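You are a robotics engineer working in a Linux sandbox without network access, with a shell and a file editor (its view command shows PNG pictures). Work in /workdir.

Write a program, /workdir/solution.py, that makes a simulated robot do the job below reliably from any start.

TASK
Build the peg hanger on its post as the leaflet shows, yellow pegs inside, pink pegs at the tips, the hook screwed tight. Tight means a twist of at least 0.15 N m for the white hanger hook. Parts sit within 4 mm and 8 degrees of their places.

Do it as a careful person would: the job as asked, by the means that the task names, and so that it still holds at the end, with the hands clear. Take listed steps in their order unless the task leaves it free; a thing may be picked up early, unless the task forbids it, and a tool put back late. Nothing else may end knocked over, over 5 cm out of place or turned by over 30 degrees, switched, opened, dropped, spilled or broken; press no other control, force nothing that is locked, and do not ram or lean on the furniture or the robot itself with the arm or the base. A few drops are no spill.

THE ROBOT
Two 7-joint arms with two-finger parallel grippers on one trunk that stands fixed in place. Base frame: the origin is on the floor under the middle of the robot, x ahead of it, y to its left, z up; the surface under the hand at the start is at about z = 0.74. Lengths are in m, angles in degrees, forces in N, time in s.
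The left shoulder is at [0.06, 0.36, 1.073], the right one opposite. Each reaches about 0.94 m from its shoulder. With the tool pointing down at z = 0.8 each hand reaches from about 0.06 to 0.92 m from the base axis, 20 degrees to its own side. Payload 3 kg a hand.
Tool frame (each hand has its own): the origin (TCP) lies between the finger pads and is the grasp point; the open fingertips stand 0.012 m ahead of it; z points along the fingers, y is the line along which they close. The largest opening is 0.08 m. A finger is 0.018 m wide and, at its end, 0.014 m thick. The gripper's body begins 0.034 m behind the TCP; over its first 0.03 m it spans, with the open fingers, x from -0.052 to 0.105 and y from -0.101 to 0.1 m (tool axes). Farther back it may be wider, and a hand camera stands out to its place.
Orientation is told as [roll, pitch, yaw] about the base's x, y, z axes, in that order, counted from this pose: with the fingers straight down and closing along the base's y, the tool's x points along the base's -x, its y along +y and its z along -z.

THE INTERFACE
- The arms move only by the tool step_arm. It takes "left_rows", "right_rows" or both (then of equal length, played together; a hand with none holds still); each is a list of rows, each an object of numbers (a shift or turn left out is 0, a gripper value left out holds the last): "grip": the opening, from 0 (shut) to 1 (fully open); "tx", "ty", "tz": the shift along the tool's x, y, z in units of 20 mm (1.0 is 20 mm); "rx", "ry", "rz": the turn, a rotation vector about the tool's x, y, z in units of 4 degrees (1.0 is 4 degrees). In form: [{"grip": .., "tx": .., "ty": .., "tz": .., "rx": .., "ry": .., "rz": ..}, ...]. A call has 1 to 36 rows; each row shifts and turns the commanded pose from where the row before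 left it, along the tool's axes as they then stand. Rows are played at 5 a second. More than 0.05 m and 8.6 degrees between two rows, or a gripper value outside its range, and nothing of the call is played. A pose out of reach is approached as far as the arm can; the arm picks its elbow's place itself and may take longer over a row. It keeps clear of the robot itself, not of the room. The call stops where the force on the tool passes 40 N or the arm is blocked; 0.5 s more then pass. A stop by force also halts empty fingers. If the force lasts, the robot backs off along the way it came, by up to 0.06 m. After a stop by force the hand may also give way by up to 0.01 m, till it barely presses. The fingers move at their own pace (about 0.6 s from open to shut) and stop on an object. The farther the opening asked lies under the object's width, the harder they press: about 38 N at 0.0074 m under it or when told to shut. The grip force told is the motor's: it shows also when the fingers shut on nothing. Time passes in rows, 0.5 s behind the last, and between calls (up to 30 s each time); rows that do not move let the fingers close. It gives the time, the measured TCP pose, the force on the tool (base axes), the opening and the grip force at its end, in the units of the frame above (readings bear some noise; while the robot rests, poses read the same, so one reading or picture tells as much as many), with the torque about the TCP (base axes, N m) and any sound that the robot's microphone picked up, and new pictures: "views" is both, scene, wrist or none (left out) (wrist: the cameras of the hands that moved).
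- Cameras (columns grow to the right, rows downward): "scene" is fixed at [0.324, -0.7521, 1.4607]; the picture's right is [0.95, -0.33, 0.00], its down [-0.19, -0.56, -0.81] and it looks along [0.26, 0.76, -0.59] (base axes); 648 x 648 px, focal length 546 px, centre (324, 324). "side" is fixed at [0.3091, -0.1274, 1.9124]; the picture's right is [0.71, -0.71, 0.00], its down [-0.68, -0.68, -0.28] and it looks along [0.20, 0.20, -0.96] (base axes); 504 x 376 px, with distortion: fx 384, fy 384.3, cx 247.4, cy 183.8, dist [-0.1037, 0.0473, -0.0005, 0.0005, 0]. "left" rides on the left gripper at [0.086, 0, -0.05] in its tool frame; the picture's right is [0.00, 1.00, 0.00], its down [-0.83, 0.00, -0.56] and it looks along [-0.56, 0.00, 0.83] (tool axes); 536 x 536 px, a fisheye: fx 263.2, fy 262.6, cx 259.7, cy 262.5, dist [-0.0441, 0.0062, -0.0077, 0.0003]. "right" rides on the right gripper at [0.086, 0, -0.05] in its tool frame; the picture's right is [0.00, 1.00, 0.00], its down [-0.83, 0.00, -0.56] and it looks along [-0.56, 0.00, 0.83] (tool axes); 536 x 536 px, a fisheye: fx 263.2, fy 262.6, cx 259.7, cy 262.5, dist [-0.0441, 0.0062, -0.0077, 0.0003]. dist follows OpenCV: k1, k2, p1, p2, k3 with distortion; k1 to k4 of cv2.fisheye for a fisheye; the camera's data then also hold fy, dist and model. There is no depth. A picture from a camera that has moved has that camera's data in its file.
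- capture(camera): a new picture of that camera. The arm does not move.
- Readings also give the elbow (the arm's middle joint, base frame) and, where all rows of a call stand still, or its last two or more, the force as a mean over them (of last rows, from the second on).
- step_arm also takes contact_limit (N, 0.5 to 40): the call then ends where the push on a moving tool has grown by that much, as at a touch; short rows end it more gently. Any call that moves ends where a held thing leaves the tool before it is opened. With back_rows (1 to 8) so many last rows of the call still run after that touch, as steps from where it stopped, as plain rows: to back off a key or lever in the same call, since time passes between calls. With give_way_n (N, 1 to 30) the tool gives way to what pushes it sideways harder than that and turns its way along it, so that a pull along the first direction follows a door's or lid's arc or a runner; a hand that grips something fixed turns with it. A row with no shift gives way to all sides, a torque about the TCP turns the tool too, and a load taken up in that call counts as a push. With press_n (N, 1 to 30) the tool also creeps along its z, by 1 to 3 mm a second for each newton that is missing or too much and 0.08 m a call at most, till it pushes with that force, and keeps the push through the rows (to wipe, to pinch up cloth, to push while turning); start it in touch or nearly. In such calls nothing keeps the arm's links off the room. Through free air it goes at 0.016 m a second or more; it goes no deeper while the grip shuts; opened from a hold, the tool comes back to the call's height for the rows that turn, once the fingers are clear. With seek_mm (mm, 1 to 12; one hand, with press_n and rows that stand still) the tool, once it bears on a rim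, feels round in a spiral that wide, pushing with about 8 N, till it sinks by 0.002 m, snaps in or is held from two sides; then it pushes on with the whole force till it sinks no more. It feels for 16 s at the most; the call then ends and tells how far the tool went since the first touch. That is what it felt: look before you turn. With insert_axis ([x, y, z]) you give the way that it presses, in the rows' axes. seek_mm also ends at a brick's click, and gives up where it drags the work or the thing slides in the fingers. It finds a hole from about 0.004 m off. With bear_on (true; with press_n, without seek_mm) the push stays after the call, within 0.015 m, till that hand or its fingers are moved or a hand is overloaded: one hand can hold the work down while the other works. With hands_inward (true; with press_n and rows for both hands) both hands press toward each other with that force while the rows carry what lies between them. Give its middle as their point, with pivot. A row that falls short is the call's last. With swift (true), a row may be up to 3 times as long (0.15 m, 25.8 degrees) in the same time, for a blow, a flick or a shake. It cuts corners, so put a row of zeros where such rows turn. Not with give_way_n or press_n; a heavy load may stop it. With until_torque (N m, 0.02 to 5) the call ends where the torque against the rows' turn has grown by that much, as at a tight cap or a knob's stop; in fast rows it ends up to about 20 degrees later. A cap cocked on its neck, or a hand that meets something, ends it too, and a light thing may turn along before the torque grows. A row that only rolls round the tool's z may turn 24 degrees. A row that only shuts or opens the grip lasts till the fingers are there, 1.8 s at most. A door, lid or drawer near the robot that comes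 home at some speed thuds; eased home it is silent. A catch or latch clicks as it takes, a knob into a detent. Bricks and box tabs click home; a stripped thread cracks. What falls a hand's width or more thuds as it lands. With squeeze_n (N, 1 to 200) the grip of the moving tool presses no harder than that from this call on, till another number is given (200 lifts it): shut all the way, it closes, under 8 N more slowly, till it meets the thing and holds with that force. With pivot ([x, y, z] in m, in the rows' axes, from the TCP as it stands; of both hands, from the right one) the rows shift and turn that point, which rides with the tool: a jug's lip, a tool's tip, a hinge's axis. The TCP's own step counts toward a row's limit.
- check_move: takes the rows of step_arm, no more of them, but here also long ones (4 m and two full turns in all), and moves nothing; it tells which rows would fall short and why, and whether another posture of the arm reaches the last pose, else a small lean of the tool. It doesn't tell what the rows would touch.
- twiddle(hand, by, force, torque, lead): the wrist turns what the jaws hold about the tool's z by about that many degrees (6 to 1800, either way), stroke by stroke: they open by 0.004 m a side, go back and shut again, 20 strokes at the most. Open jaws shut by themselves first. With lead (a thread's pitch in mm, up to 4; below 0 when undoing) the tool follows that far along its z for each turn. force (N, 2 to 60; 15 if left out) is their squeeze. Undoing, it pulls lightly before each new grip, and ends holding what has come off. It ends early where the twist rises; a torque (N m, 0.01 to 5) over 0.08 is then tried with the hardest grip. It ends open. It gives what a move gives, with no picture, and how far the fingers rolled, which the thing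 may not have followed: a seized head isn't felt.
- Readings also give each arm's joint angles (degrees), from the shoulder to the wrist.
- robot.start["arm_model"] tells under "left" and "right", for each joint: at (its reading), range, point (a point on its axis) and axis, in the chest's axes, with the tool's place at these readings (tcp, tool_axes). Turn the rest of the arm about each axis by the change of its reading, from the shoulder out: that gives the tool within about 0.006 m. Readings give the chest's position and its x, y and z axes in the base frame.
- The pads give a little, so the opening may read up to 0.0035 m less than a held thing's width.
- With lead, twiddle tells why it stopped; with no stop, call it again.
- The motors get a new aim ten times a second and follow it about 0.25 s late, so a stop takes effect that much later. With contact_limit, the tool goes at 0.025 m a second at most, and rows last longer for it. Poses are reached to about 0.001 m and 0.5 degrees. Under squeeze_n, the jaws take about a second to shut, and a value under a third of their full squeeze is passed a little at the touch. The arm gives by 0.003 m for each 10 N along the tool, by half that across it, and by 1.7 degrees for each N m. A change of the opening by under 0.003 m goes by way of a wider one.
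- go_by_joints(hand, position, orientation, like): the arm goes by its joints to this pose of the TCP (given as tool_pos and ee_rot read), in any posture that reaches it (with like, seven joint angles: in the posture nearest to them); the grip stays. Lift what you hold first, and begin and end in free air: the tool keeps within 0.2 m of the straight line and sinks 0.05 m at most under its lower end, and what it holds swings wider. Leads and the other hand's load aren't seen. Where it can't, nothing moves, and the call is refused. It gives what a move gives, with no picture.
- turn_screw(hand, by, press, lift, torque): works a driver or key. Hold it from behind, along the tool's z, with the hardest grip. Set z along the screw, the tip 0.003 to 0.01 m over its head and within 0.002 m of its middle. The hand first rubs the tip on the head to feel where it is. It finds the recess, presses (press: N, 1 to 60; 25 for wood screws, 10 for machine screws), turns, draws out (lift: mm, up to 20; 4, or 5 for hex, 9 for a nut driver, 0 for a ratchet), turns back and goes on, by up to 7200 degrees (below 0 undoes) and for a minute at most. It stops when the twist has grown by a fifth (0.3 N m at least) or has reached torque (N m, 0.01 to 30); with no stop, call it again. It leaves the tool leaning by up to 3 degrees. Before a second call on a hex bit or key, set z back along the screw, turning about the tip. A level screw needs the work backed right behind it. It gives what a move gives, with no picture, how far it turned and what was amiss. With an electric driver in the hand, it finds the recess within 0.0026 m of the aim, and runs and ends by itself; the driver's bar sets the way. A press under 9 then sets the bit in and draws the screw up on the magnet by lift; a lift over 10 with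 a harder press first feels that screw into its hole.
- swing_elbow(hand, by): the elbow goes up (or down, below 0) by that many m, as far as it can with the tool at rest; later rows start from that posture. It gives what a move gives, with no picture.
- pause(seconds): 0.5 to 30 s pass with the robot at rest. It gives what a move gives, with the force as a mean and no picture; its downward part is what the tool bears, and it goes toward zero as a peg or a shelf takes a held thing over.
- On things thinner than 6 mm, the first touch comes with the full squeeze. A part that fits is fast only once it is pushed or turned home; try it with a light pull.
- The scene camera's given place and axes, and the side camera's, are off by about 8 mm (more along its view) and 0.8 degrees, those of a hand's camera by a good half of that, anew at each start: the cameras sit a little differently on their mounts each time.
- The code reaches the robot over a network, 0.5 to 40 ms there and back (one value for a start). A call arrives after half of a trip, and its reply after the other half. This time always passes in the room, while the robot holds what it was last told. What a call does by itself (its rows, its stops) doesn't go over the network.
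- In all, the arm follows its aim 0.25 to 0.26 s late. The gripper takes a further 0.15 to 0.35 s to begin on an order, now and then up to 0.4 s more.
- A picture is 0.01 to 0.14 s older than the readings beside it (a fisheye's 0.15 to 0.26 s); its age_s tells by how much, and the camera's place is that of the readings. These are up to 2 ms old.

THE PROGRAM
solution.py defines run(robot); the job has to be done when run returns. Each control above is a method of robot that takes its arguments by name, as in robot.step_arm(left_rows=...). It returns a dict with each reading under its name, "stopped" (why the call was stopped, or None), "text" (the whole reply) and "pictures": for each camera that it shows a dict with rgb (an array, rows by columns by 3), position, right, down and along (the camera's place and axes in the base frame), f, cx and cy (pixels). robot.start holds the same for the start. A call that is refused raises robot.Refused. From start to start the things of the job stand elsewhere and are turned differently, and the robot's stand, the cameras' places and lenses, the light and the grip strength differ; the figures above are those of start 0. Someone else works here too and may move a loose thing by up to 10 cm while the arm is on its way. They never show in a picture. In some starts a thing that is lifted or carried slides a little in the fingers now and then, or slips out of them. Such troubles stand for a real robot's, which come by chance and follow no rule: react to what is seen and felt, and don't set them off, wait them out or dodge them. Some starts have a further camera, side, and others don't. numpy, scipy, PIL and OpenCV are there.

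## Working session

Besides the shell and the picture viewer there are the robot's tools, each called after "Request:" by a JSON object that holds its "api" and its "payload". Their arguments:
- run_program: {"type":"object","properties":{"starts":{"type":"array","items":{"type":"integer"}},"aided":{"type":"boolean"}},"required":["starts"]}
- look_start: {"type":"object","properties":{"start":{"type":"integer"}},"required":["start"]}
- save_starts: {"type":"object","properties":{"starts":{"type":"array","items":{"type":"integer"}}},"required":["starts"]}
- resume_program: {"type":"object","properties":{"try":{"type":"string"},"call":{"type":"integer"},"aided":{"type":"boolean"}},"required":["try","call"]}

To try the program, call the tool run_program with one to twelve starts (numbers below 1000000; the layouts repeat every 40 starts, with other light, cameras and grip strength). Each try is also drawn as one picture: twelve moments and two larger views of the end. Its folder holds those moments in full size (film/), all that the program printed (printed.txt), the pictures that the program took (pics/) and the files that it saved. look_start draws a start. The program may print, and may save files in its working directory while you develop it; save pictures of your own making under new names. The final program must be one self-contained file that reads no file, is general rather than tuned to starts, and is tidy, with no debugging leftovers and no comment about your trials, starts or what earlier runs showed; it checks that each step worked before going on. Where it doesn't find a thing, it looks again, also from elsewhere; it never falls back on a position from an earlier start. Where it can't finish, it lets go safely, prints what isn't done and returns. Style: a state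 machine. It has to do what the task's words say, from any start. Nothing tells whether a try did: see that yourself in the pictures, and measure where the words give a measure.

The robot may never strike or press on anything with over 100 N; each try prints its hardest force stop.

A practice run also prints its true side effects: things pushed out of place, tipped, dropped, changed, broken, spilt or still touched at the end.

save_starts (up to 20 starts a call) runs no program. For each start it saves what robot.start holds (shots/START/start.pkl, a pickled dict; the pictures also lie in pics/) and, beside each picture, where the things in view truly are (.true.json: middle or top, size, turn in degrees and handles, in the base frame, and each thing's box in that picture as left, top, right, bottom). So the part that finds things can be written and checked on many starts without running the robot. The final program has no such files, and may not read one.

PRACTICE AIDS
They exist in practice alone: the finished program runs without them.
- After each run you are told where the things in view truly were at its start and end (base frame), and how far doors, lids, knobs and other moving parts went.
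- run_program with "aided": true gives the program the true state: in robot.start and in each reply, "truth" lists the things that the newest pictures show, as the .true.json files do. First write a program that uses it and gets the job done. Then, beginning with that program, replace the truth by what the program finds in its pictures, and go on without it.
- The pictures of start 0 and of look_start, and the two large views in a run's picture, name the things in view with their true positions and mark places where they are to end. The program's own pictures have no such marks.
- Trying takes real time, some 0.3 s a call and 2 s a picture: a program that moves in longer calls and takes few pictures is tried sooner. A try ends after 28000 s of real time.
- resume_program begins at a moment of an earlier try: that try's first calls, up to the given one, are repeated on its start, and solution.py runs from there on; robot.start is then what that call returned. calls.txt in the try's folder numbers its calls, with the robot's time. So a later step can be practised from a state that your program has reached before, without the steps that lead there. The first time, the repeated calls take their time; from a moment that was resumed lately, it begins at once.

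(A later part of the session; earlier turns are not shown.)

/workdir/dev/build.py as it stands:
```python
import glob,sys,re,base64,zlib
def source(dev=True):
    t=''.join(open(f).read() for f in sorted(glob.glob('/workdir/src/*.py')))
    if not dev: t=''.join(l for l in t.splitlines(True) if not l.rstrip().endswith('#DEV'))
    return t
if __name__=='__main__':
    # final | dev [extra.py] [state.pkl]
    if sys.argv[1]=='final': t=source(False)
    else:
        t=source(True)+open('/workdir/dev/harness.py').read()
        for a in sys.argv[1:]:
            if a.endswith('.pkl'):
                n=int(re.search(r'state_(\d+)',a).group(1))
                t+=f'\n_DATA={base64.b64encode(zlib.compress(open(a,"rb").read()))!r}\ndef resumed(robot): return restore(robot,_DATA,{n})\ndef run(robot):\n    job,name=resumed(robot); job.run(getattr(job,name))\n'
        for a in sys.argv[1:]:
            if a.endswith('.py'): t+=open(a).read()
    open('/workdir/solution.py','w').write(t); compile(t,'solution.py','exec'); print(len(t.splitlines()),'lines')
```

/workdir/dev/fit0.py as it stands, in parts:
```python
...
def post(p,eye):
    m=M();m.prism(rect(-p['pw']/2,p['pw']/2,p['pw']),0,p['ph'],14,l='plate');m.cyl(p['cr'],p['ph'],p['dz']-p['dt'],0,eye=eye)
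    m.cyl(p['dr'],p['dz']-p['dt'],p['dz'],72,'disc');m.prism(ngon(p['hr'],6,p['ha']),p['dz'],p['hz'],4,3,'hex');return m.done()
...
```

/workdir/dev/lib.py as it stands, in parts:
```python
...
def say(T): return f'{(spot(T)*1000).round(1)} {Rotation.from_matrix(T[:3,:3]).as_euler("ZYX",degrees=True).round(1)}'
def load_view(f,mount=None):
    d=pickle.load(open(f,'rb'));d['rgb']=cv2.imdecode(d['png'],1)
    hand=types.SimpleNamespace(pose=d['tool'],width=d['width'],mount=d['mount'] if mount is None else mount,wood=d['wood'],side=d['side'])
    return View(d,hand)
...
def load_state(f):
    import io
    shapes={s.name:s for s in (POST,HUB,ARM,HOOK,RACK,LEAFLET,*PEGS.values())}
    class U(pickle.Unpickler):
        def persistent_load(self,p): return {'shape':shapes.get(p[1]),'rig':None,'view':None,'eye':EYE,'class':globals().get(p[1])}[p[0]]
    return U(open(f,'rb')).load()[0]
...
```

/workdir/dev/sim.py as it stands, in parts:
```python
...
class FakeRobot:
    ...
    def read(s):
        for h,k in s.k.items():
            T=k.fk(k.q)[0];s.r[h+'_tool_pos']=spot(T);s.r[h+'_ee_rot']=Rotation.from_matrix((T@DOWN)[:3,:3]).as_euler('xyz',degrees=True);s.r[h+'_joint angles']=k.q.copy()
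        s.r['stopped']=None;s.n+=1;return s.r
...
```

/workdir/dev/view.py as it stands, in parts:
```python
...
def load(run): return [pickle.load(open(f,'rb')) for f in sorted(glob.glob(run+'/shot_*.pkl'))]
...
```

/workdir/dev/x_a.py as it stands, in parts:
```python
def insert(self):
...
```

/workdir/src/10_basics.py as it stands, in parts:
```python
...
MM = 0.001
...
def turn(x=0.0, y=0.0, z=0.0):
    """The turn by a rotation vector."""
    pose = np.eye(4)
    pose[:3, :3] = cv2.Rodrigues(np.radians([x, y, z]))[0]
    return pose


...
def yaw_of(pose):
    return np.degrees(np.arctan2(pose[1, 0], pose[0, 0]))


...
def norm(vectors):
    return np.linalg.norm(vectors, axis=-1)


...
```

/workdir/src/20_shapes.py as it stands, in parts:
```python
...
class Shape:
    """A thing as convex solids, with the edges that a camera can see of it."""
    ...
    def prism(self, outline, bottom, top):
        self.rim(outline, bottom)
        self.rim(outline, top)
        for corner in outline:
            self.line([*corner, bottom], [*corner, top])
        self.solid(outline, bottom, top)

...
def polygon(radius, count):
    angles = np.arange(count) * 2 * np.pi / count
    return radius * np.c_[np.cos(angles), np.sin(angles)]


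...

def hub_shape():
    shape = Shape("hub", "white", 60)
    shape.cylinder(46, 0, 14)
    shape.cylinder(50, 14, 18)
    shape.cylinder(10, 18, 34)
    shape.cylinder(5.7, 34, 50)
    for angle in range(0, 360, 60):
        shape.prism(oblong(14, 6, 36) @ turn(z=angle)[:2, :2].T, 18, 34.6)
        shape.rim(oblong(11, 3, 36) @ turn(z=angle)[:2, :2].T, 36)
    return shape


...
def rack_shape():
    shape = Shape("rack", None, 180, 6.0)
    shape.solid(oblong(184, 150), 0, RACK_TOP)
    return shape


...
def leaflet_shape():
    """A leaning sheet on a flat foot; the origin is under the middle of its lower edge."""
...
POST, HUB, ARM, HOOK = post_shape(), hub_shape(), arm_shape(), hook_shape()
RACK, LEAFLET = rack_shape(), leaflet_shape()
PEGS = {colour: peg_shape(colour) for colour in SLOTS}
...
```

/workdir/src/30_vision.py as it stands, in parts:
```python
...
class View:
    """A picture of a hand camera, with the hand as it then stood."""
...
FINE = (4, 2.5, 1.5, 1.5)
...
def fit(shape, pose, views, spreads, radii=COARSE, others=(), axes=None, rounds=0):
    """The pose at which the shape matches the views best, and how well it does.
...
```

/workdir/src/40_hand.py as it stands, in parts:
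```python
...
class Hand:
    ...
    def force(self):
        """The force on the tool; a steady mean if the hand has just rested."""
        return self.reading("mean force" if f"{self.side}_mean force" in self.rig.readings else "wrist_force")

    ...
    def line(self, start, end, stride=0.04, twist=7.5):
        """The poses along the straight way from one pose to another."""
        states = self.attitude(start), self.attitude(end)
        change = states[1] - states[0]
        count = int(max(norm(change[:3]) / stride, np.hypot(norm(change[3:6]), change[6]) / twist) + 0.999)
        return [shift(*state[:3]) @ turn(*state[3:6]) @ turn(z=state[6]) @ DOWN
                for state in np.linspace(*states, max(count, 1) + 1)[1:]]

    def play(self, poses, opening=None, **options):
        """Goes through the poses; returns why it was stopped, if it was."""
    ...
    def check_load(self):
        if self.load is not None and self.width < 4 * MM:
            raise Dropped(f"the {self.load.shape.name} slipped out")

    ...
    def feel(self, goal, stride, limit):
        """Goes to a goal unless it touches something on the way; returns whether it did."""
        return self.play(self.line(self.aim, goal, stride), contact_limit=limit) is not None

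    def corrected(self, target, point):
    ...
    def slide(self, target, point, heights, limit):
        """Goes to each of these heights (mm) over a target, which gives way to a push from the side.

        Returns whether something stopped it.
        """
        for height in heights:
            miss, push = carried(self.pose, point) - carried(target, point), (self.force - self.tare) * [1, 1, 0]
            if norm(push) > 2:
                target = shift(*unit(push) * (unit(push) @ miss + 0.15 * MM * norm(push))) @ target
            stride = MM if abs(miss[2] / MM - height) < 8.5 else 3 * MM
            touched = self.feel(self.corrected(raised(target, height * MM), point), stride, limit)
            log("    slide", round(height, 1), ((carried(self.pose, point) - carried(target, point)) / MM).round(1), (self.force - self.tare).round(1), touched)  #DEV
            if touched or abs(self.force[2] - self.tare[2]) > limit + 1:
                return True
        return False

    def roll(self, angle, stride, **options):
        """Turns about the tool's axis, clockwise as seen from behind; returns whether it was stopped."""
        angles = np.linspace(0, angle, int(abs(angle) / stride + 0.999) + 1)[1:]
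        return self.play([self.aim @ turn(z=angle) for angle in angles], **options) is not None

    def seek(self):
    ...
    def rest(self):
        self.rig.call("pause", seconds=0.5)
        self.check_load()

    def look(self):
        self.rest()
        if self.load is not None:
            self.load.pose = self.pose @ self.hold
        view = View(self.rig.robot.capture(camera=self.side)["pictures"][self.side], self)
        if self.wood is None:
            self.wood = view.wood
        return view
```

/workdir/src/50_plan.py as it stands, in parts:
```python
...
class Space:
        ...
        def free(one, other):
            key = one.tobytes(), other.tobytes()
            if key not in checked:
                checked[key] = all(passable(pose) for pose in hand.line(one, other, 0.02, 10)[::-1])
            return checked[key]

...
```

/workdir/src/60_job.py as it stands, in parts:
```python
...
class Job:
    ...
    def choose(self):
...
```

View /workdir/start0/pics/000_scene.png

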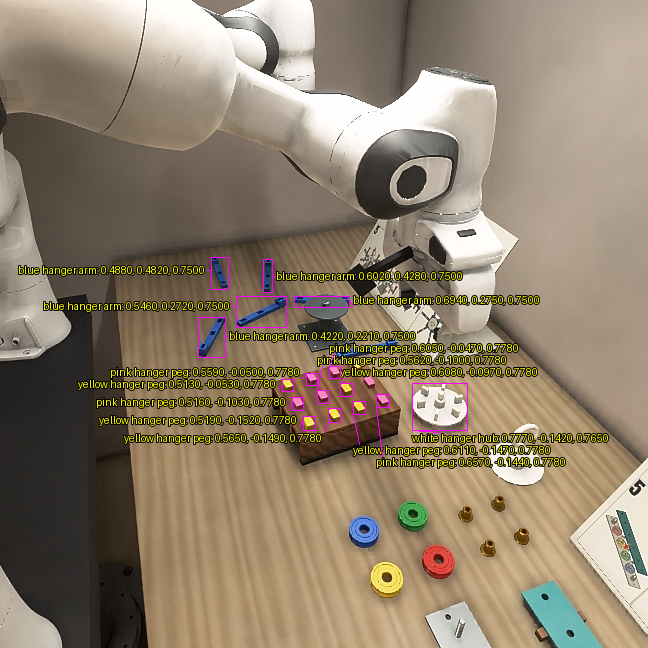

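```bash
cd /workdir; ls runs; nproc; free -g; cat dev/x_a.py; cat dev/sim.py dev/simall.sh
```

```text
002_start1
003_start0
004_start0
005_start0
006_start0
007_start0
008_start0
009_start1
009_start14
009_start5
010_start13
010_start5
011_start0
012_start0
013_start13
013_start5
014_start0
014_start1
015_start1
016_start1
017_start1
018_start1
019_start1
020_start1
2
               total        used        free      shared  buff/cache   available
Mem:               3           0           3           0           0           3
Swap:              0           0           0

def insert(self):
    _, hand, part, _, seat, _ = self.move
    seat=min(self.bench.seats[part.shape],key=lambda s:s.pose[0,3]+.1*s.pose[1,3]);first_=1
    pink=[s for s in self.bench.seats[PEGS['pink']] if s.parent is seat.parent][0]
    def mean(n=1.5):
        self.rig.call('pause',seconds=n);return hand.reading('mean force')
    for s,off in ((pink,2.5),(pink,-1.6),(pink,0),(seat,2.5),(seat,0)):
        self.move=self.move._replace(seat=s,goal=min(s.poses(part.shape),key=lambda p:apart(p,self.move.goal)[1]))
        if first_: self.move=self.move._replace(goal=min(s.poses(part.shape),key=lambda p:abs(hand.wrist(p@inverse(hand.hold))[1])));first_=0
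        self.travel(raised(self.move.goal@inverse(hand.hold),s.depth+.018))
        T=self.sight();foot=carried(hand.hold,part.shape.foot);e=s.depth/MM
        T=shift(*s.pose[:3,1]*off*MM)@T
        hand.slide(T,foot,[e+8],4);hand.settle(raised(T,(e+2.5)*MM),foot)
        m0=mean();log('off',off,'tare',m0,mean(.5),mean(.5))
        r=hand.slide(T,foot,[e-5],3);log('  in',r,(mean()-m0).round(2))
        v=hand.look();checkpoint(self,self.insert)
        log('  arm',say(s.parent.pose),*[ (say(P),round(m,2)) for P,m in [fit(ARM,s.parent.pose,[v],sp,FINE,self.bench.around(s.parent)) for sp in ((.2,.5,.2,.1,.1,.5),(1,1,2,1,3,1))]])
        if off==0: hand.slide(T,foot,[e-15,e-25,e-35,e-45,3],3);hand.slide(T,foot,[10,20,30,40,50,60],3)
        hand.go(raised(T,s.depth+.018),stride=.004)
    hand.go(raised(hand.aim,.06));a=hand.aim
    far=shift(.35)@a
    hand.play(hand.line(a,far));log('far',say(hand.pose),say(far))
    hand.play(hand.line(hand.aim,a));log('back',say(hand.pose),say(a))
Job.insert=insert
from ik import *
import sys,os
L=pickle.load(open('/workdir/dev/layouts.pkl','rb'))
SH={'hub':HUB,'arm':ARM,'hook':HOOK}
class FakeRobot:
    class Refused(Exception): pass
    def __init__(s,start):
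        s.start=s.r=dict(start);s.k={h:Kin(start,h) for h in('left','right')};s.aim={h:s.k[h].fk(s.k[h].q)[0] for h in s.k};s.stat={h:[] for h in s.k};s.n=0;s.sw=0;s.dev=0
    def read(s):
        for h,k in s.k.items():
            T=k.fk(k.q)[0];s.r[h+'_tool_pos']=spot(T);s.r[h+'_ee_rot']=Rotation.from_matrix((T@DOWN)[:3,:3]).as_euler('xyz',degrees=True);s.r[h+'_joint angles']=k.q.copy()
        s.r['stopped']=None;s.n+=1;return s.r
    def note(s,h): k=s.k[h];s.stat[h].append([k.elbow()[1],abs(k.swivel()),abs(k.q[0]),np.delete(np.minimum(k.q-k.rng[:,0],k.rng[:,1]-k.q),3).min(),apart(k.fk(k.q)[0],s.aim[h])[0]])
    def step_arm(s,**a):
        for h in s.k:
            for r in a.get(h+'_rows',()):
                v=np.array([r.get(x,0) for x in ROW_KEYS]);A=s.aim[h];s.aim[h]=A@shift(*v[:3]*.02)@turn(*v[3:]*4)
                s.k[h].goto(A@shift(*v[:3]*.01)@turn(*v[3:]*2));s.k[h].goto(s.aim[h]);s.note(h)
                if 'grip' in r: s.r[h+'_gripper_width']=max(.01,r['grip']*.08)
        return s.read()
    def go_by_joints(s,hand,position,orientation,like):
        k=s.k[hand];q0=k.q;k.q=np.array(like);k.goto(s.aim[hand]);s.sw+=1;s.dev=max(s.dev,apart(k.fk((q0+k.q)/2)[0],s.aim[hand])[0]);s.note(hand);return s.read()
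    def report(s,wall):
        o=''
        for h,v in s.stat.items():
            v=np.array(v or [[0]*5]);o+=f' |{h[0]}'+(f' wall {(wall-v[:,0].max())*1e3:.0f}' if h=='left' else '')+f' sw {v[:,1].max():.0f} q1 {v[:,2].max():.0f} marg {v[:,3].min():.0f} err {v[:,4].max()*1e3:.0f}'
        return o+f' | swings {s.sw} dev {s.dev*1e3:.0f} calls {s.n}'
def make(k,L=L):
    s=pickle.load(open(f'/workdir/shots/{k%20}/start.pkl','rb'));rig=Rig(FakeRobot(s))
    hands=[Hand(rig,h) for h in('left','right')];b=Bench();b.walls=L[k]['walls'];b.leaflets=[Part(LEAFLET,P) for P in L[k]['leaflets']]
    for n,P in L[k]['parts']:
        if n=='post': b.set_post(P)
        elif n=='rack': b.set_rack(P if abs(yaw_of(P))<90 else P@turn(z=180))
        else: b.parts.append(Part(SH[n],P))
    for h,c in zip(b.holes,'YPYYPPYYPPPY'): b.parts.append(Part(PEGS['yellow' if c=='Y' else 'pink'],h.pose,h))
    return b,hands
def sim(k,L=L,routes=True):
    b,hands=make(k,L);pl=Planner(b,hands);out=[];t=time.time();paths={h.side:[('start',[h.aim])] for h in hands}
    for n in range(34):
        sh=b.next_shape()
        if sh is None: break
        m=pl.next_move(sh)
        if not m: out.append('STUCK '+sh.name+str([(p.middle*1000).round() for p in b.loose(sh)][:3]));break
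        h=m.hand;tool=m.part.pose@m.grasp.tool;final=m.seat in b.seats[m.part.shape];note=''
        def go(h,T,op,tag):
            try: h.travel(b.space(h.load),T,op);r=''
            except Setback as e:
                r='!'+tag+str(e)[:6];pickle.dump((h.aim,T,op,h.side,h.hold,h.load and h.load.shape.name,[(p.shape.name,p.pose) for p in b.things(h.load)],b.walls),open(f'/tmp/fail{k}.pkl','wb'));h.play(h.line(h.aim,T))
            return r
        def put(T): h.play(h.line(h.aim,T))
        for o in hands:
            if o is not h and o.active and routes: note+=go(o,PARKS[o.side],.03,'p')
            o.active=o is h
        if routes:
            note+=go(h,raised(tool,.045),m.grasp.width+SPARE_OPENING,'a');put(tool)
            put(raised(tool,(m.part.seat.depth if m.part.seat else 0)+.015));h.load,h.hold=m.part,inverse(m.grasp.tool)
            note+=go(h,raised(m.goal@m.grasp.tool,m.seat.depth+.022),m.grasp.width,'c');h.load=None;put(m.goal@m.grasp.tool);put(raised(m.goal@m.grasp.tool,.045))
        m.part.pose=m.goal@shift(z=-.0095*(sh is HOOK and final));b.put(m.part,m.seat)
        tilt=round(lean_of(m.grasp.tool@DOWN))
        out.append(('' if final else 'RELAY:')+h.side[0].upper()+m.part.shape.name[0]+(f'/{tilt}' if tilt else '')+('w' if m.grasp.width>.02 or m.grasp.width<.007 else '')+(f'({m.cost:.0f})' if m.cost>5 else '')+note)
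    print(k,' '.join(out),f'{time.time()-t:.0f}s','\n    ',hands[0].rig.robot.report(b.walls[1]),flush=True)
if __name__=='__main__':
    for k in map(int,sys.argv[1:]): sim(k)
export OMP_NUM_THREADS=1 OPENBLAS_NUM_THREADS=1
cd /workdir/dev
python sim.py 0 1 2 3 4 5 6 7 8 9 > s1.txt 2>&1 &
python sim.py 10 11 12 13 14 15 16 17 18 19 > s2.txt 2>&1; wait; cat s1.txt s2.txt
```

```bash
cd /workdir; time bash dev/simall.sh 2>&1 | cut -c1-260 | grep -v "^ *|"
```

```text
0 Rh/10 La La/10 La La La La Rh/10 Ly Ry Ly Ly Ly Ly Lp Lp/5 Lp Lp Lp Rp 24s 
1 Lh RELAY:La/10w RELAY:La/10w La La La La RELAY:La/20w(5) La La Rh/30w(9) Ly/5 Ry/5 Ly Ly Ly Ly Lp/10 Lp/10 Rp Lp Lp Lp 30s 
2 Rh La La La La La RELAY:Law La Rh/30(6) Ly/10 RELAY:Ry Ly/10 Ry/5 Ry Ry Ry Lp/5 Rp/15 Lp/20 Rp Rp Rp 24s 
3 RELAY:La/10w Rh Ra/20 Ra Ra La La La Rh/20 Ry Ly Ry Ly Ly RELAY:Ly/15w Ly Rp/15w Lp Lp Lpw Lpw Lpw 30s 
4 Lh La/30(7)!cno fre RELAY:La/20w(6) La La La La La Rh/40(7) Ly/5 Ly RELAY:Ry Ly Ry Ry Ry Rp/30w(6) Lp/5 Lp/15w Rp Rp Rp 28s 
5 Rh/30w(8) La La La La La RELAY:La/20w(8) La Rh Ry/5 Ly Ry Ly Ly STUCK yellow peg[array([645., -98., 779.])] 16s 
6 Lh!cno fre RELAY:Ra/20w(6) La La La La La RELAY:La/20w(6) La Rh/20 Ry Ly Ry Ly Ly Ly Rp/15 Lp/5 Lp Lp Lp Rp 26s 
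7 Rh La Ra Ra La La RELAY:La/10(5) La/10 Rh/10 Ly/10 Ly Ry Ly/5 Ry Ry Rp/30w(5) Lp/15 Rp Lp Lp Rp 25s 
8 Rh RELAY:La/30w(11) La/20(6) La La La La La Rh/30 Ly Ry Ly Ly Ly Ry Lp/10 Lp Lp Lp Rp Rp 19s 
9 Lh La La La La La La/10 Rh/10 Ly Ry Ly Ly/5 Ly/10 Ry Lp/5 Lp Lp Lp Rp Rp 13s 
10 Lh La La La La La STUCK arm[array([906., 354., 750.])] 5s 
11 Lh/20 La/20(6) La La La La RELAY:La/20w(6) La Rh/10 Ly/10 Ry Ly Ly/5 Ly/10 Ly Lp/15(6) Lp/15 Rp Lp Lp Rp 26s 
12 Rh/40(7) Ra/10 La La La La La Rh/10 Ly Ry Ly Ly Ly Ly Lp/5 Lp Lp Lp Lp Lp 17s 
13 Lh RELAY:La/20w(6) La La La Ra/10(5) La STUCK arm[array([803.,  88., 750.])] 18s 
14 Rh La La Ra La La STUCK arm[array([ 657., -111.,  750.])] 19s 
15 Rh/10 Ra RELAY:La/10w La La La La La/10 Rh/10 Ly/10(6) RELAY:Ry Ly/5 Ly/20 Ry Ry Ry Rp/30w(5) Lp/20w Lp/20 Rp Rp Rp 31s 
16 Rh/20!cno fre RELAY:Law(6)!cno fre La La La La La/10 La/10 Rh/10 Ly Ry Ly Ly/5 Ry Ry Lp/5 Lp Lp Lp/5 Rp Rp 25s 
17 Lh La La La La La La/20 Rh/30 Ly Ry Ly Ly Ly Ly/10 Lp Lp/5 Lp Lp Rp Rp 23s 
18 Rh RELAY:Ra/10w(6) La/10 Ra Ra Ra La La Rh Ry/10 Ly Ry Ly/10 Ry Ry Rp/15 Lp Lp Lp Lp/10 Rp 26s 
19 Lh Ra/40(9) Ra La La La La Rh/30w(8) Ly/5 RELAY:Ry Ly Ly/30(6) Ry Ry Ry Rp/30w(8) Lp/20w Lp/20 Rp Rp Rp 21s 
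real	3m55.988s
user	7m19.033s
sys	0m3.902s
```

```bash
cd /workdir; grep -v "STATE" runs/020_start1/log.txt | tail -60 | cut -c1-170; cat dev/why.py
```

```text
[ 510.5 c401 v9]   refit arm [741.5 167.6 836.5] [29.8  1.3  0.1] moved [0.4 0.6] match 0.81
[ 510.5 c401 v9]   twist [-0.5  0.4  0.3 -0.1 -0.3]
[ 513.8 c403 v9] move left yellow peg [638.7 -58.6 803. ] [-104.5    0.     0. ] -> [793.1 100.7 845.2] [149.6   0.    0. ] cost 2.1 grasp [ 0.   0.  14.1] [180.  -5. 180
[ 517.5 c406 v10]   rack [559.5 -88.7 739.9] [165.6   0.    0. ] moved [1.  0.1] match 0.81
[ 517.5 c406 v10]   refit yellow peg [638.7 -57.4 802.8] [-104.1    0.     0. ] moved [0.3 0.3] match 0.79
[ 524.4 c413 v10]   grip 0.0131 [-0.1 -0.2 -0.1]
[ 535.7 c418 v11]   hold [-0.1  0.2 -0.8 -0.1 -0.7 -0.7] 0.73
[ 535.7 c418 v11]   refit arm [679.3 132.1 836. ] [-1.493e+02  1.000e-01 -4.000e-01] moved [1.1 0.1] match 0.91
[ 537.5 c419 v11]     slide 66.5 [-0.6  0.3 66.7] [ 0.  -0.4  0.3] False
[ 543.6 c425 v11] off 2.5 tare [ 0.14 -0.13  0.03] [0.03 0.3  0.07] [-0.07 -0.12 -0.19]
[ 545.5 c426 v11]     slide 53.5 [ 0.2 -0.2 53.4] [ 0.4 -0.2  1.2] False
[ 547.5 c427 v11]   in False [-0.04 -0.17  1.07]
[ 548.5 c429 v12]   arm [679.3 132.1 836. ] [-1.493e+02  1.000e-01 -4.000e-01] ('[679.4 131.9 836. ] [-1.489e+02  1.000e-01 -4.000e-01]', np.float64(0.5)) ('[679.8 132.  
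[ 552.3 c433 v13]   hold [ 0.1  0.2  0.   0.2  0.2 -0.4] 0.76
[ 552.3 c433 v13]   refit arm [679.6 132.3 836. ] [-1.492e+02  1.000e-01 -3.000e-01] moved [0.3 0.1] match 0.82
[ 553.9 c434 v13]     slide 66.5 [ 0.6 -0.8 66.4] [-0.2  0.7 -0.1] False
[ 559.3 c439 v13] off -1.6 tare [-0.12 -0.16 -0.07] [-0.04  0.06 -0.12] [-0.11 -0.22  0.12]
[ 561.5 c440 v13]     slide 53.5 [-0.6 -0.1 53.6] [-0.  -1.1  0.5] False
[ 563.5 c441 v13]   in False [-0.28  0.11  1.53]
[ 564.5 c443 v14]   arm [679.6 132.3 836. ] [-1.492e+02  1.000e-01 -3.000e-01] ('[679.5 132.2 835.9] [-1.495e+02  1.000e-01 -3.000e-01]', np.float64(0.49)) ('[679.7 132.4
[ 568.0 c447 v15]   hold [ 0.   0.1 -0.   0.1  0.  -0.2] 0.73
[ 568.0 c447 v15]   refit arm [679.6 132.5 835.9] [-1.49e+02  1.00e-01 -3.00e-01] moved [0.3 0.2] match 0.88
[ 569.7 c448 v15]     slide 66.5 [-0.1 -0.8 65.9] [ 0.2 -0.1 -0.1] False
[ 576.5 c455 v15] off 0 tare [-0.2  -0.02  0.01] [-0.08 -0.22 -0.12] [ 0.02 -0.14 -0.17]
[ 578.4 c456 v15]     slide 53.5 [-1.   0.3 54.2] [-0.4 -1.1  0.3] False
[ 580.4 c457 v15]   in False [ 0.29  0.18 -0.31]
[ 581.4 c459 v16]   arm [679.6 132.5 835.9] [-1.49e+02  1.00e-01 -3.00e-01] ('[679.5 132.4 835.9] [-1.492e+02  1.000e-01 -3.000e-01]', np.float64(0.72)) ('[679.4 132.2 83
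[ 582.9 c460 v16]     slide 43.5 [ 0.3 -0.5 43.3] [-0.6  1.7  0.1] False
[ 584.2 c461 v16]     slide 33.5 [ 0.1  0.  34. ] [-0.2 -0.4 -0.2] False
[ 585.5 c462 v16]     slide 23.5 [-0.1 -0.2 23.5] [-0.4 -0.4  0.9] False
[ 586.8 c463 v16]     slide 13.5 [ 0.1  0.8 13.8] [-0.2  0.4  0.3] False
[ 588.1 c464 v16]     slide 3 [0.1 0.4 2.4] [ 0.2 -0.4 -0. ] False
[ 590.3 c465 v16]     slide 10 [ 0.2 -0.1 10.4] [ 0.2  0.2 -0.3] False
[ 591.6 c466 v16]     slide 20 [-0.2  0.5 20. ] [-0.8 -0.1  0.4] False
[ 593.3 c467 v16]   STOPPED stopped in row 4 (left hand): the force on the tool changed by as much as was asked; the commanded pose now lies on the row's line, as far alo
[ 593.3 c467 v16]     slide 30 [-0.7 -0.2 29.2] [ 0.8 -0.1  1. ] True
[ 598.1 c471 v17]   hold [-0.   0.   0.5  0.1 -0.2 -0. ] 0.74
[ 598.1 c471 v17]   refit arm [679.6 132.  836. ] [-1.494e+02 -1.000e-01 -3.000e-01] moved [0.6 0.5] match 0.79
[ 599.8 c472 v17]     slide 66.5 [ 1.2 -0.6 67.3] [-0.8  0.1 -0.8] False
[ 606.6 c479 v17] off 2.5 tare [ 0.    0.11 -0.07] [-0.33  0.27  0.23] [-0.16 -0.06  0.08]
[ 608.0 c480 v17]   STOPPED stopped in row 4 (left hand): the force on the tool changed by as much as was asked; the commanded pose now lies on the row's line, as far alo
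[ 608.0 c480 v17]     slide 53.5 [ 0.   0.2 59.4] [ 0.  -0.3 -0.9] True
[ 610.0 c481 v17]   in True [ 0.02 -0.14  0.36]
[ 611.0 c483 v18]   arm [679.6 132.  836. ] [-1.494e+02 -1.000e-01 -3.000e-01] ('[679.5 132.2 836. ] [-1.493e+02 -1.000e-01 -3.000e-01]', np.float64(0.53)) ('[679.2 132.1
[ 614.4 c487 v19]   hold [-0.1 -0.  -0.4 -0.   0.3 -0.1] 0.75
[ 614.4 c487 v19]   refit arm [679.4 131.9 836. ] [-149.3   -0.2   -0.3] moved [0.2 0.2] match 0.86
[ 616.1 c488 v19]     slide 66.5 [-0.5  1.  66.9] [ 0.5 -0.6 -0. ] False
[ 623.1 c495 v19] off 0 tare [-0.04 -0.05 -0.16] [-0.01  0.03 -0.21] [-0.18 -0.11  0.19]
[ 625.2 c496 v19]     slide 53.5 [ 0.2  0.5 53.5] [-1.2  0.4  0.4] False
[ 627.2 c497 v19]   in False [-0.11 -0.11  0.23]
[ 628.2 c499 v20]   arm [679.4 131.9 836. ] [-149.3   -0.2   -0.3] ('[679.3 132.  836.1] [-149.3   -0.2   -0.3]', np.float64(0.73)) ('[679.1 131.9 836.1] [-149.3   -1.1  
[ 629.6 c500 v20]     slide 43.5 [ 0.1  0.5 43.4] [-0.2  0.  -0.2] False
[ 630.9 c501 v20]     slide 33.5 [ 0.9 -0.7 34.1] [-0.5 -0.1 -0.4] False
[ 631.9 c502 v20]   STOPPED stopped in row 3 (left hand): the force on the tool changed by as much as was asked; the commanded pose now lies on the row's line, as far alo
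[ 631.9 c502 v20]     slide 23.5 [ 0.4 -0.5 32. ] [-0.4  0.5 -0.2] True
[ 633.0 c503 v20]   STOPPED stopped in row 3 (left hand): the force on the tool changed by as much as was asked; the commanded pose now lies on the row's line, as far alo
[ 633.0 c503 v20]     slide 10 [ 0.6  0.1 31.2] [-0.5  0.2  0.6] True
[ 639.1 c506 v20]   SHORT 151.4 0.4 ['left hand out of reach, approached as far as the arm can: row 6 (row 6: the arm is stretched; short by 0.035 m and 0.0 degrees)', "l
[ 639.1 c506 v20] far [826.3 102.4 994.4] [ 29.5  -5.2 180. ] [977.7 101.8 995.9] [ 29.2  -5.4 179.7]
[ 642.1 c507 v20] back [628.6 103.2 995.9] [ 29.   -5.1 179.8] [627.7 101.8 995.9] [ 29.2  -5.4 179.7]
from sim import *
import sim as S
def blockers(b,but,hand,tool,op):
    out=[]
    for name,sp in [(t.shape.name,Space(np.array([9,9.]),[t])) for t in b.things(but)]+[('room',Space(b.walls,[]))]:
        worst=None
        for hgt in (0,.02,.05,.08):
            T=raised(tool,hgt);g,low=sp.box_gaps(hand_boxes(round(op/MM)),T);f,bd=sp.hand_gaps(hand,T,op)
            if f<.0005 or bd<.003:
                worst=f'{name}@{int(hgt*1e3)}:box{np.flatnonzero(g<np.r_[[.003]*7,[.0005]*6]).tolist()}';break
        if worst: out.append(worst)
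    return out
def why(b,hands,part,pose,n=8):
    rows=[]
    for h in hands:
        for g in grasps_of(part.shape):
            T=pose@g.tool
            if max(h.strain(raised(T,z)) for z in(0,.08))<np.inf:
                bl=blockers(b,part,h,T,g.width+SPARE_OPENING);rows.append((len(bl),g.cost,h.side,(spot(g.tool)*1e3).round().tolist(),round(yaw_of(g.tool@DOWN)),(T[:3,2]).round(2).tolist(),bl))
    print('  ',part.shape.name,say(pose),len(rows))
    for r in sorted(rows,key=lambda r:r[:2])[:n]: print('     ',*r[2:])
if __name__=='__main__':
  for k in map(int,sys.argv[1:]):
    keep={};mk=S.make
    def make2(k,L): keep['x']=mk(k,L);return keep['x']
    S.make=make2;S.sim(k,routes=False);S.make=mk;b,hands=keep['x'];sh=b.next_shape()
    if sh is None: continue
    print('  post',say(b.post.pose),b.walls)
    p=b.loose(sh)[0];why(b,hands,p,p.pose,6)
    if sh in PEGS.values():
        for s in b.vacant(b.seats[sh]): why(b,hands,p,s.pose,6)
```

```bash
cd /workdir; ls -la src; grep -h "STOPPED" runs/020_start1/log.txt | tail -1; grep -n "STOPPED" -A1 runs/0{15,16,17,18}_start1/log.txt | cut -c1-150 | grep -v "^--" | tail -40
```

```text
total 96
drwxr-xr-x 2 agent agent  4096 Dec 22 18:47 .
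drwxr-xr-x 8 agent agent  4096 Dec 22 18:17 ..
-rw-r--r-- 1 agent agent  2429 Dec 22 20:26 10_basics.py
-rw-r--r-- 1 agent agent  9553 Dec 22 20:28 20_shapes.py
-rw-r--r-- 1 agent agent 15199 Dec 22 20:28 30_vision.py
-rw-r--r-- 1 agent agent 13035 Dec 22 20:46 40_hand.py
-rw-r--r-- 1 agent agent  9930 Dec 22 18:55 50_plan.py
-rw-r--r-- 1 agent agent 13077 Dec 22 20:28 55_model.py
-rw-r--r-- 1 agent agent 10635 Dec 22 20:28 60_job.py
[ 633.0 c503 v20]   STOPPED stopped in row 3 (left hand): the force on the tool changed by as much as was asked; the commanded pose now lies on the row's line, as far along as the tool got
runs/015_start1/log.txt:4:[ 278.4 c219 v1]   STOPPED stopped in row 7 (left hand): the force on the tool changed by as much as was asked; the commande
runs/015_start1/log.txt-5-[ 278.4 c219 v1] off 0 0 [-0.7 -0.3 20.9] -> [-0.7  0.  17.6] [ 0.2 -0.1  2.1] True
runs/015_start1/log.txt:7:[ 284.0 c225 v1]   STOPPED stopped in row 7 (left hand): the force on the tool changed by as much as was asked; the commande
runs/015_start1/log.txt-8-[ 284.0 c225 v1] off 0 0.8 [-0.1  1.  21.4] -> [-0.2  0.6 17.7] [-0.5  0.4  1.1] True
runs/015_start1/log.txt:14:[ 302.5 c245 v1]   STOPPED stopped in row 7 (left hand): the force on the tool changed by as much as was asked; the command
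runs/015_start1/log.txt-15-[ 302.5 c245 v1] off -0.8 0 [-0.8 -0.1 21.6] -> [-0.4 -0.5 17.8] [0.4 0.8 1.2] True
runs/015_start1/log.txt:19:[ 316.2 c261 v1]   STOPPED stopped in row 7 (left hand): the force on the tool changed by as much as was asked; the command
runs/015_start1/log.txt-20-[ 316.2 c261 v1] off 0 -1.6 [-0.3 -1.3 20.3] -> [-0.2 -0.6 17.8] [-0.1  1.4  1.8] True
runs/015_start1/log.txt:22:[ 326.4 c269 v1]   STOPPED stopped in row 3 (left hand): it sank and bears again, or is held from two sides; the commanded 
runs/015_start1/log.txt-23-[ 326.4 c269 v1] seek 1.5 1.5 [ 1.5  1.3 19.7] -> [0.6 0.5 0.6] [ 0.5 -0.3  2.2] time_s: 326.4 left_tool_pos: [0.6562, 0.17
runs/015_start1/log.txt:27:[ 341.6 c278 v2]   STOPPED stopped in row 3 (left hand): it sank and bears again, or is held from two sides; the commanded 
runs/015_start1/log.txt-28-[ 341.6 c278 v2] seek -1.5 -1.5 [-1.2 -1.6 19.9] -> [ 0.2 -2.   0.6] [0.1 1.  0.4] time_s: 341.6 left_tool_pos: [0.6585, 0.
runs/015_start1/log.txt:32:[ 356.5 c287 v3]   STOPPED stopped in row 3 (left hand): it sank and bears again, or is held from two sides; the commanded 
runs/015_start1/log.txt-33-[ 356.5 c287 v3] seek 0 2 [-0.6  2.1 19.8] -> [0.6 1.  0.8] [ 0.1 -0.2  0.8] time_s: 356.5 left_tool_pos: [0.6557, 0.1783, 
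runs/016_start1/log.txt:5:[ 278.5 c220 v1]   STOPPED stopped in row 4 (left hand): the force on the tool changed by as much as was asked; the commande
runs/016_start1/log.txt-6-[ 278.5 c220 v1]     lower 12.5 [ 0.5 -0.1 17.6] [0.2 0.4 2.3] True
runs/016_start1/log.txt:8:[ 283.4 c221 v1]   STOPPED stopped in row 3 (left hand): it sank and bears again, or is held from two sides; the commanded p
runs/016_start1/log.txt-9-[ 283.4 c221 v1]     seek right_elbow: [-0.1483, -0.2337, 1.2922] left joints allow a turn about the tool's z of: [230.0, -1
runs/016_start1/log.txt:26:[ 310.3 c244 v4]   STOPPED stopped in row 5 (left hand): the force on the tool changed by as much as was asked; the command
runs/016_start1/log.txt-27-[ 310.3 c244 v4]     lower -4.0 [-0.3 -0.8 -0.3] [ 0.   0.  -0.5] True
runs/016_start1/log.txt:43:[ 336.8 c268 v7]   STOPPED stopped in row 4 (left hand): the force on the tool changed by as much as was asked; the command
runs/016_start1/log.txt-44-[ 336.8 c268 v7]     lower 12.5 [-0.5  0.5 16.7] [-0.5 -0.6  0.6] True
runs/016_start1/log.txt:46:[ 341.3 c269 v7]   STOPPED stopped in row 3 (left hand): it sank and bears again, or is held from two sides; the commanded 
runs/016_start1/log.txt-47-[ 341.3 c269 v7]     seek 5] right_elbow: [-0.1482, -0.2353, 1.2945] left joints allow a turn about the tool's z of: [160.0
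runs/016_start1/log.txt:83:[ 405.3 c320 v13]   STOPPED stopped in row 7 (right hand): the force on the tool changed by as much as was asked; the comma
runs/016_start1/log.txt-84-[ 405.3 c320 v13]     lower -1.5 [0.4 0.3 0.3] [ 1.1 -1.   1.3] True
runs/016_start1/log.txt:110:[ 513.3 c387 v15]   STOPPED stopped in row 3 (left hand): the torque grew by the amount asked; the commanded pose is now t
runs/016_start1/log.txt-111-[ 513.3 c387 v15]  slow [710.1 150.1 947.3] [  77.5    0.  -179.7] [ 0.4 -0.7  1.2] [0.   0.02 0.05] 0.008
runs/018_start1/log.txt:31:[ 501.4 c393 v7]   STOPPED stopped in row 18 (left hand): the torque grew by the amount asked; the commanded pose is now th
runs/018_start1/log.txt-32-[ 502.1 c394 v7]     torque [-0.01  0.03  0.1 ]
runs/018_start1/log.txt:67:[ 542.0 c426 v11]   STOPPED stopped in row 5 (left hand): the force on the tool changed by as much as was asked; the comman
runs/018_start1/log.txt-68-[ 542.0 c426 v11]     lower -1 [ 0.2 -0.   1.8] [-0.8  0.5  0.6] True
runs/018_start1/log.txt:128:[ 641.6 c503 v17]   STOPPED stopped in row 4 (left hand): the force on the tool changed by as much as was asked; the comma
runs/018_start1/log.txt-129-[ 641.6 c503 v17]     lower -1 [0.4 0.1 1.6] [ 1.   1.8 -0.2] True
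runs/018_start1/log.txt:158:[ 683.3 c535 v20]   STOPPED stopped in row 4 (left hand): the force on the tool changed by as much as was asked; the comma
runs/018_start1/log.txt-159-[ 683.3 c535 v20]     lower -1 [-0.5  0.1  1.3] [-2.4 -1.8  0.9] True
runs/018_start1/log.txt:246:[ 800.9 c626 v29]   STOPPED stopped in row 3 (left hand): the force on the tool changed by as much as was asked; the comma
runs/018_start1/log.txt-247-[ 800.9 c626 v29]     lower -1 [ 0.6 -0.6  2.6] [ 5.  -3.   1.3] True
runs/018_start1/log.txt:257:[ 813.2 c637 v30]   STOPPED stopped in row 4 (left hand): the force on the tool changed by as much as was asked; the comma
runs/018_start1/log.txt-258-[ 813.2 c637 v30]     lower 27.0 [-3.1  1.4 33. ] [-1.6 -1.5 -1.3] True
```

```bash
cd /workdir; cat > dev/t10.py <<'E'
from lib import *
hexs=Shape("hex","grey");hexs.prism(polygon(9.25,6),77.6,88)
for run in ('014_start0','014_start1'):
    r='/workdir/runs/'+run
    f=sorted(glob.glob(r+'/state_*choose.pkl'))[0];job=load_state(f)
    m={h.side:h.mount for h in job.hands}
    vs=[]
    for g in sorted(glob.glob(r+'/view_*.pkl'))[4:14]:
        d=pickle.load(open(g,'rb'));vs.append(load_view(g,m[d['side']]))
    P=job.bench.post.pose;print(run,say(P))
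    for a in (0,90):
        print(a,[round(fit(hexs,P@turn(z=a),[v],(.3,.3,.3,0,0,.5),FINE[1:])[1],2) for v in vs],round(fit(hexs,P@turn(z=a),vs,(.3,.3,.3,0,0,.5),FINE[1:])[1],2),round(fit(POST,P@turn(z=a),vs,(.3,.3,.3,0,0,.5),FINE[1:])[1],3))
L=pickle.load(open('/workdir/dev/layouts.pkl','rb'))
print([round(yaw_of(dict(L[k]['parts'])['post'])) for k in range(20)])
E
cd dev; python t10.py
```

```text
014_start0 [660.2 149.8 740. ] [0.8 0.  0. ]
0 [np.float64(0.33), np.float64(0.51), np.float64(0.44), np.float64(0.4), np.float64(0.77), np.float64(0.4), np.float64(0.47), np.float64(0.4), np.float64(0.4), np.float64(0.61)] 0.5 0.684
90 [np.float64(0.23), np.float64(0.49), np.float64(0.3), np.float64(0.37), np.float64(0.28), np.float64(0.26), np.float64(0.42), np.float64(0.19), np.float64(0.42), np.float64(0.28)] 0.34 0.655
014_start1 [710.  149.8 740. ] [ 0.  0. -0.]
0 [np.float64(0.44), np.float64(0.65), np.float64(0.56), np.float64(0.56), np.float64(0.65), np.float64(0.49), np.float64(0.37), np.float64(0.51), np.float64(0.4), np.float64(0.71)] 0.58 0.731
90 [np.float64(0.26), np.float64(0.44), np.float64(0.35), np.float64(0.3), np.float64(0.33), np.float64(0.33), np.float64(0.28), np.float64(0.35), np.float64(0.37), np.float64(0.28)] 0.37 0.688
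[0, 0, 0, 0, 0, 0, 0, 0, 0, 0, 0, 0, 0, 0, 0, 0, 0, 0, 0, 0]
```

```bash
cd /workdir; python - <<'E'
import re
def sub(f,a,b,n=1):
    t=open(f).read(); assert t.count(a)>=1,(f,a); open(f,'w').write(t.replace(a,b) if n==0 else t.replace(a,b,n))
sub('src/20_shapes.py','''def hub_shape():''','''def spigot_shape():
    """The hexagon on top of the post."""
    shape = Shape("spigot", "grey", 60)
    shape.prism(polygon(9.25, 6), 77.6, 88)
    return shape


def hub_shape():''')
sub('src/20_shapes.py','RACK, LEAFLET = rack_shape(), leaflet_shape()','SPIGOT, RACK, LEAFLET = spigot_shape(), rack_shape(), leaflet_shape()')
sub('src/40_hand.py','''        return self.play(self.line(self.aim, goal, stride), contact_limit=limit) is not None
''','''        for _ in range(2):
            if not self.play(self.line(self.aim, goal, stride), contact_limit=limit):
                return False
            if norm(self.push()) > 0.8:
                break
        return True

    def push(self):
        """The steady force on the tool, beyond what it bore in free air."""
        self.rest()
        return self.force - self.tare
''')
sub('src/40_hand.py','''            if touched or abs(self.force[2] - self.tare[2]) > limit + 1:
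                return True
        return False
''','''            if touched or abs(self.force[2] - self.tare[2]) > limit + 1:
                return True
        return False

    def draw_out(self, height):
        """Lifts the load, unless something comes up with it; returns whether it came free."""
        start, heights = self.pose, np.linspace(0, height / MM, int(height / 0.012) + 2)[1:]
        return not any(self.slide(start, (0, 0, 0), [height], 4) or self.push()[2] < -1.3 for height in heights)
''')
sub('src/40_hand.py','''        view = View(self.rig.robot.capture(camera=self.side)["pictures"][self.side], self)
''','''        self.tare = self.force
        view = View(self.rig.robot.capture(camera=self.side)["pictures"][self.side], self)
''')
sub('src/40_hand.py','''        if self.load is not None and self.width < 4 * MM:
''','''        if self.load is not None and self.width < 2 * MM:
''')
E
grep -n "CAPT\|capture" src/*.py; python - <<'E'
import pickle,glob
import sys; sys.path.insert(0,'/workdir/dev')
E
head -c 1500 runs/018_start1/calls.txt; ls runs/018_start1 | head -20
```

```text
src/40_hand.py:285:        view = View(self.rig.robot.capture(camera=self.side)["pictures"][self.side], self)
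1 3.0 s step_arm
2 4.4 s step_arm
3 5.4 s pause
4 5.4 s capture
5 7.0 s step_arm
6 8.0 s pause
7 8.0 s capture
8 11.4 s step_arm
9 13.6 s step_arm
10 14.6 s pause
11 14.6 s capture
12 16.2 s step_arm
13 17.2 s pause
14 17.2 s capture
15 23.3 s step_arm
16 24.3 s pause
17 24.3 s capture
18 27.1 s step_arm
19 28.1 s pause
20 28.1 s capture
21 29.6 s step_arm
22 30.6 s pause
23 30.6 s capture
24 33.4 s step_arm
25 34.4 s pause
26 34.4 s capture
27 37.5 s step_arm
28 38.5 s pause
29 38.5 s capture
30 45.4 s step_arm
31 49.2 s step_arm
32 50.2 s pause
33 50.2 s capture
34 53.7 s step_arm
35 54.8 s pause
36 54.8 s capture
37 56.2 s step_arm
38 57.2 s pause
39 57.2 s capture
40 60.0 s step_arm
41 61.0 s pause
42 61.0 s capture
43 63.1 s go_by_joints
44 64.6 s go_by_joints
45 66.3 s step_arm
46 68.0 s step_arm
47 69.0 s pause
48 69.0 s capture
49 88.1 s step_arm
50 89.1 s pause
51 89.1 s capture
52 90.3 s step_arm
53 92.3 s step_arm
54 93.0 s step_arm
55 94.1 s step_arm
56 95.2 s step_arm
57 97.2 s step_arm
58 98.2 s pause
59 98.2 s capture
60 99.5 s step_arm
61 100.2 s step_arm
62 100.9 s step_arm
63 101.6 s step_arm
64 102.3 s step_arm
65 103.0 s step_arm
66 103.7 s step_arm
67 105.8 s step_arm
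68 106.5 s step_arm
69 108.0 s step_arm
70 109.1 s step_arm
71 110.2 s step_arm
72 111.2 s pause
73 111.3 s capture
74 117.5 s step_arm
75 118.5 s pause
76 118.5 s capture
77 119.3 s step_arm
78 121.2 s step_arm
79 121.9 s step_arm
80 122.6 s step_arm
81 123.3 s step_arm
82 124.4 s step_arm
calls.txt
film
film.png
log.txt
pics
printed.txt
solution.py
state_0324_choose.pkl
state_0324_reach_hook.pkl
state_0327_grip_hook.pkl
state_0333_stroke.pkl
state_0336_grip_hook.pkl
state_0342_stroke.pkl
state_0345_grip_hook.pkl
state_0351_stroke.pkl
state_0354_grip_hook.pkl
state_0362_stroke.pkl
state_0365_grip_hook.pkl
state_0370_stroke.pkl
state_0373_grip_hook.pkl
```

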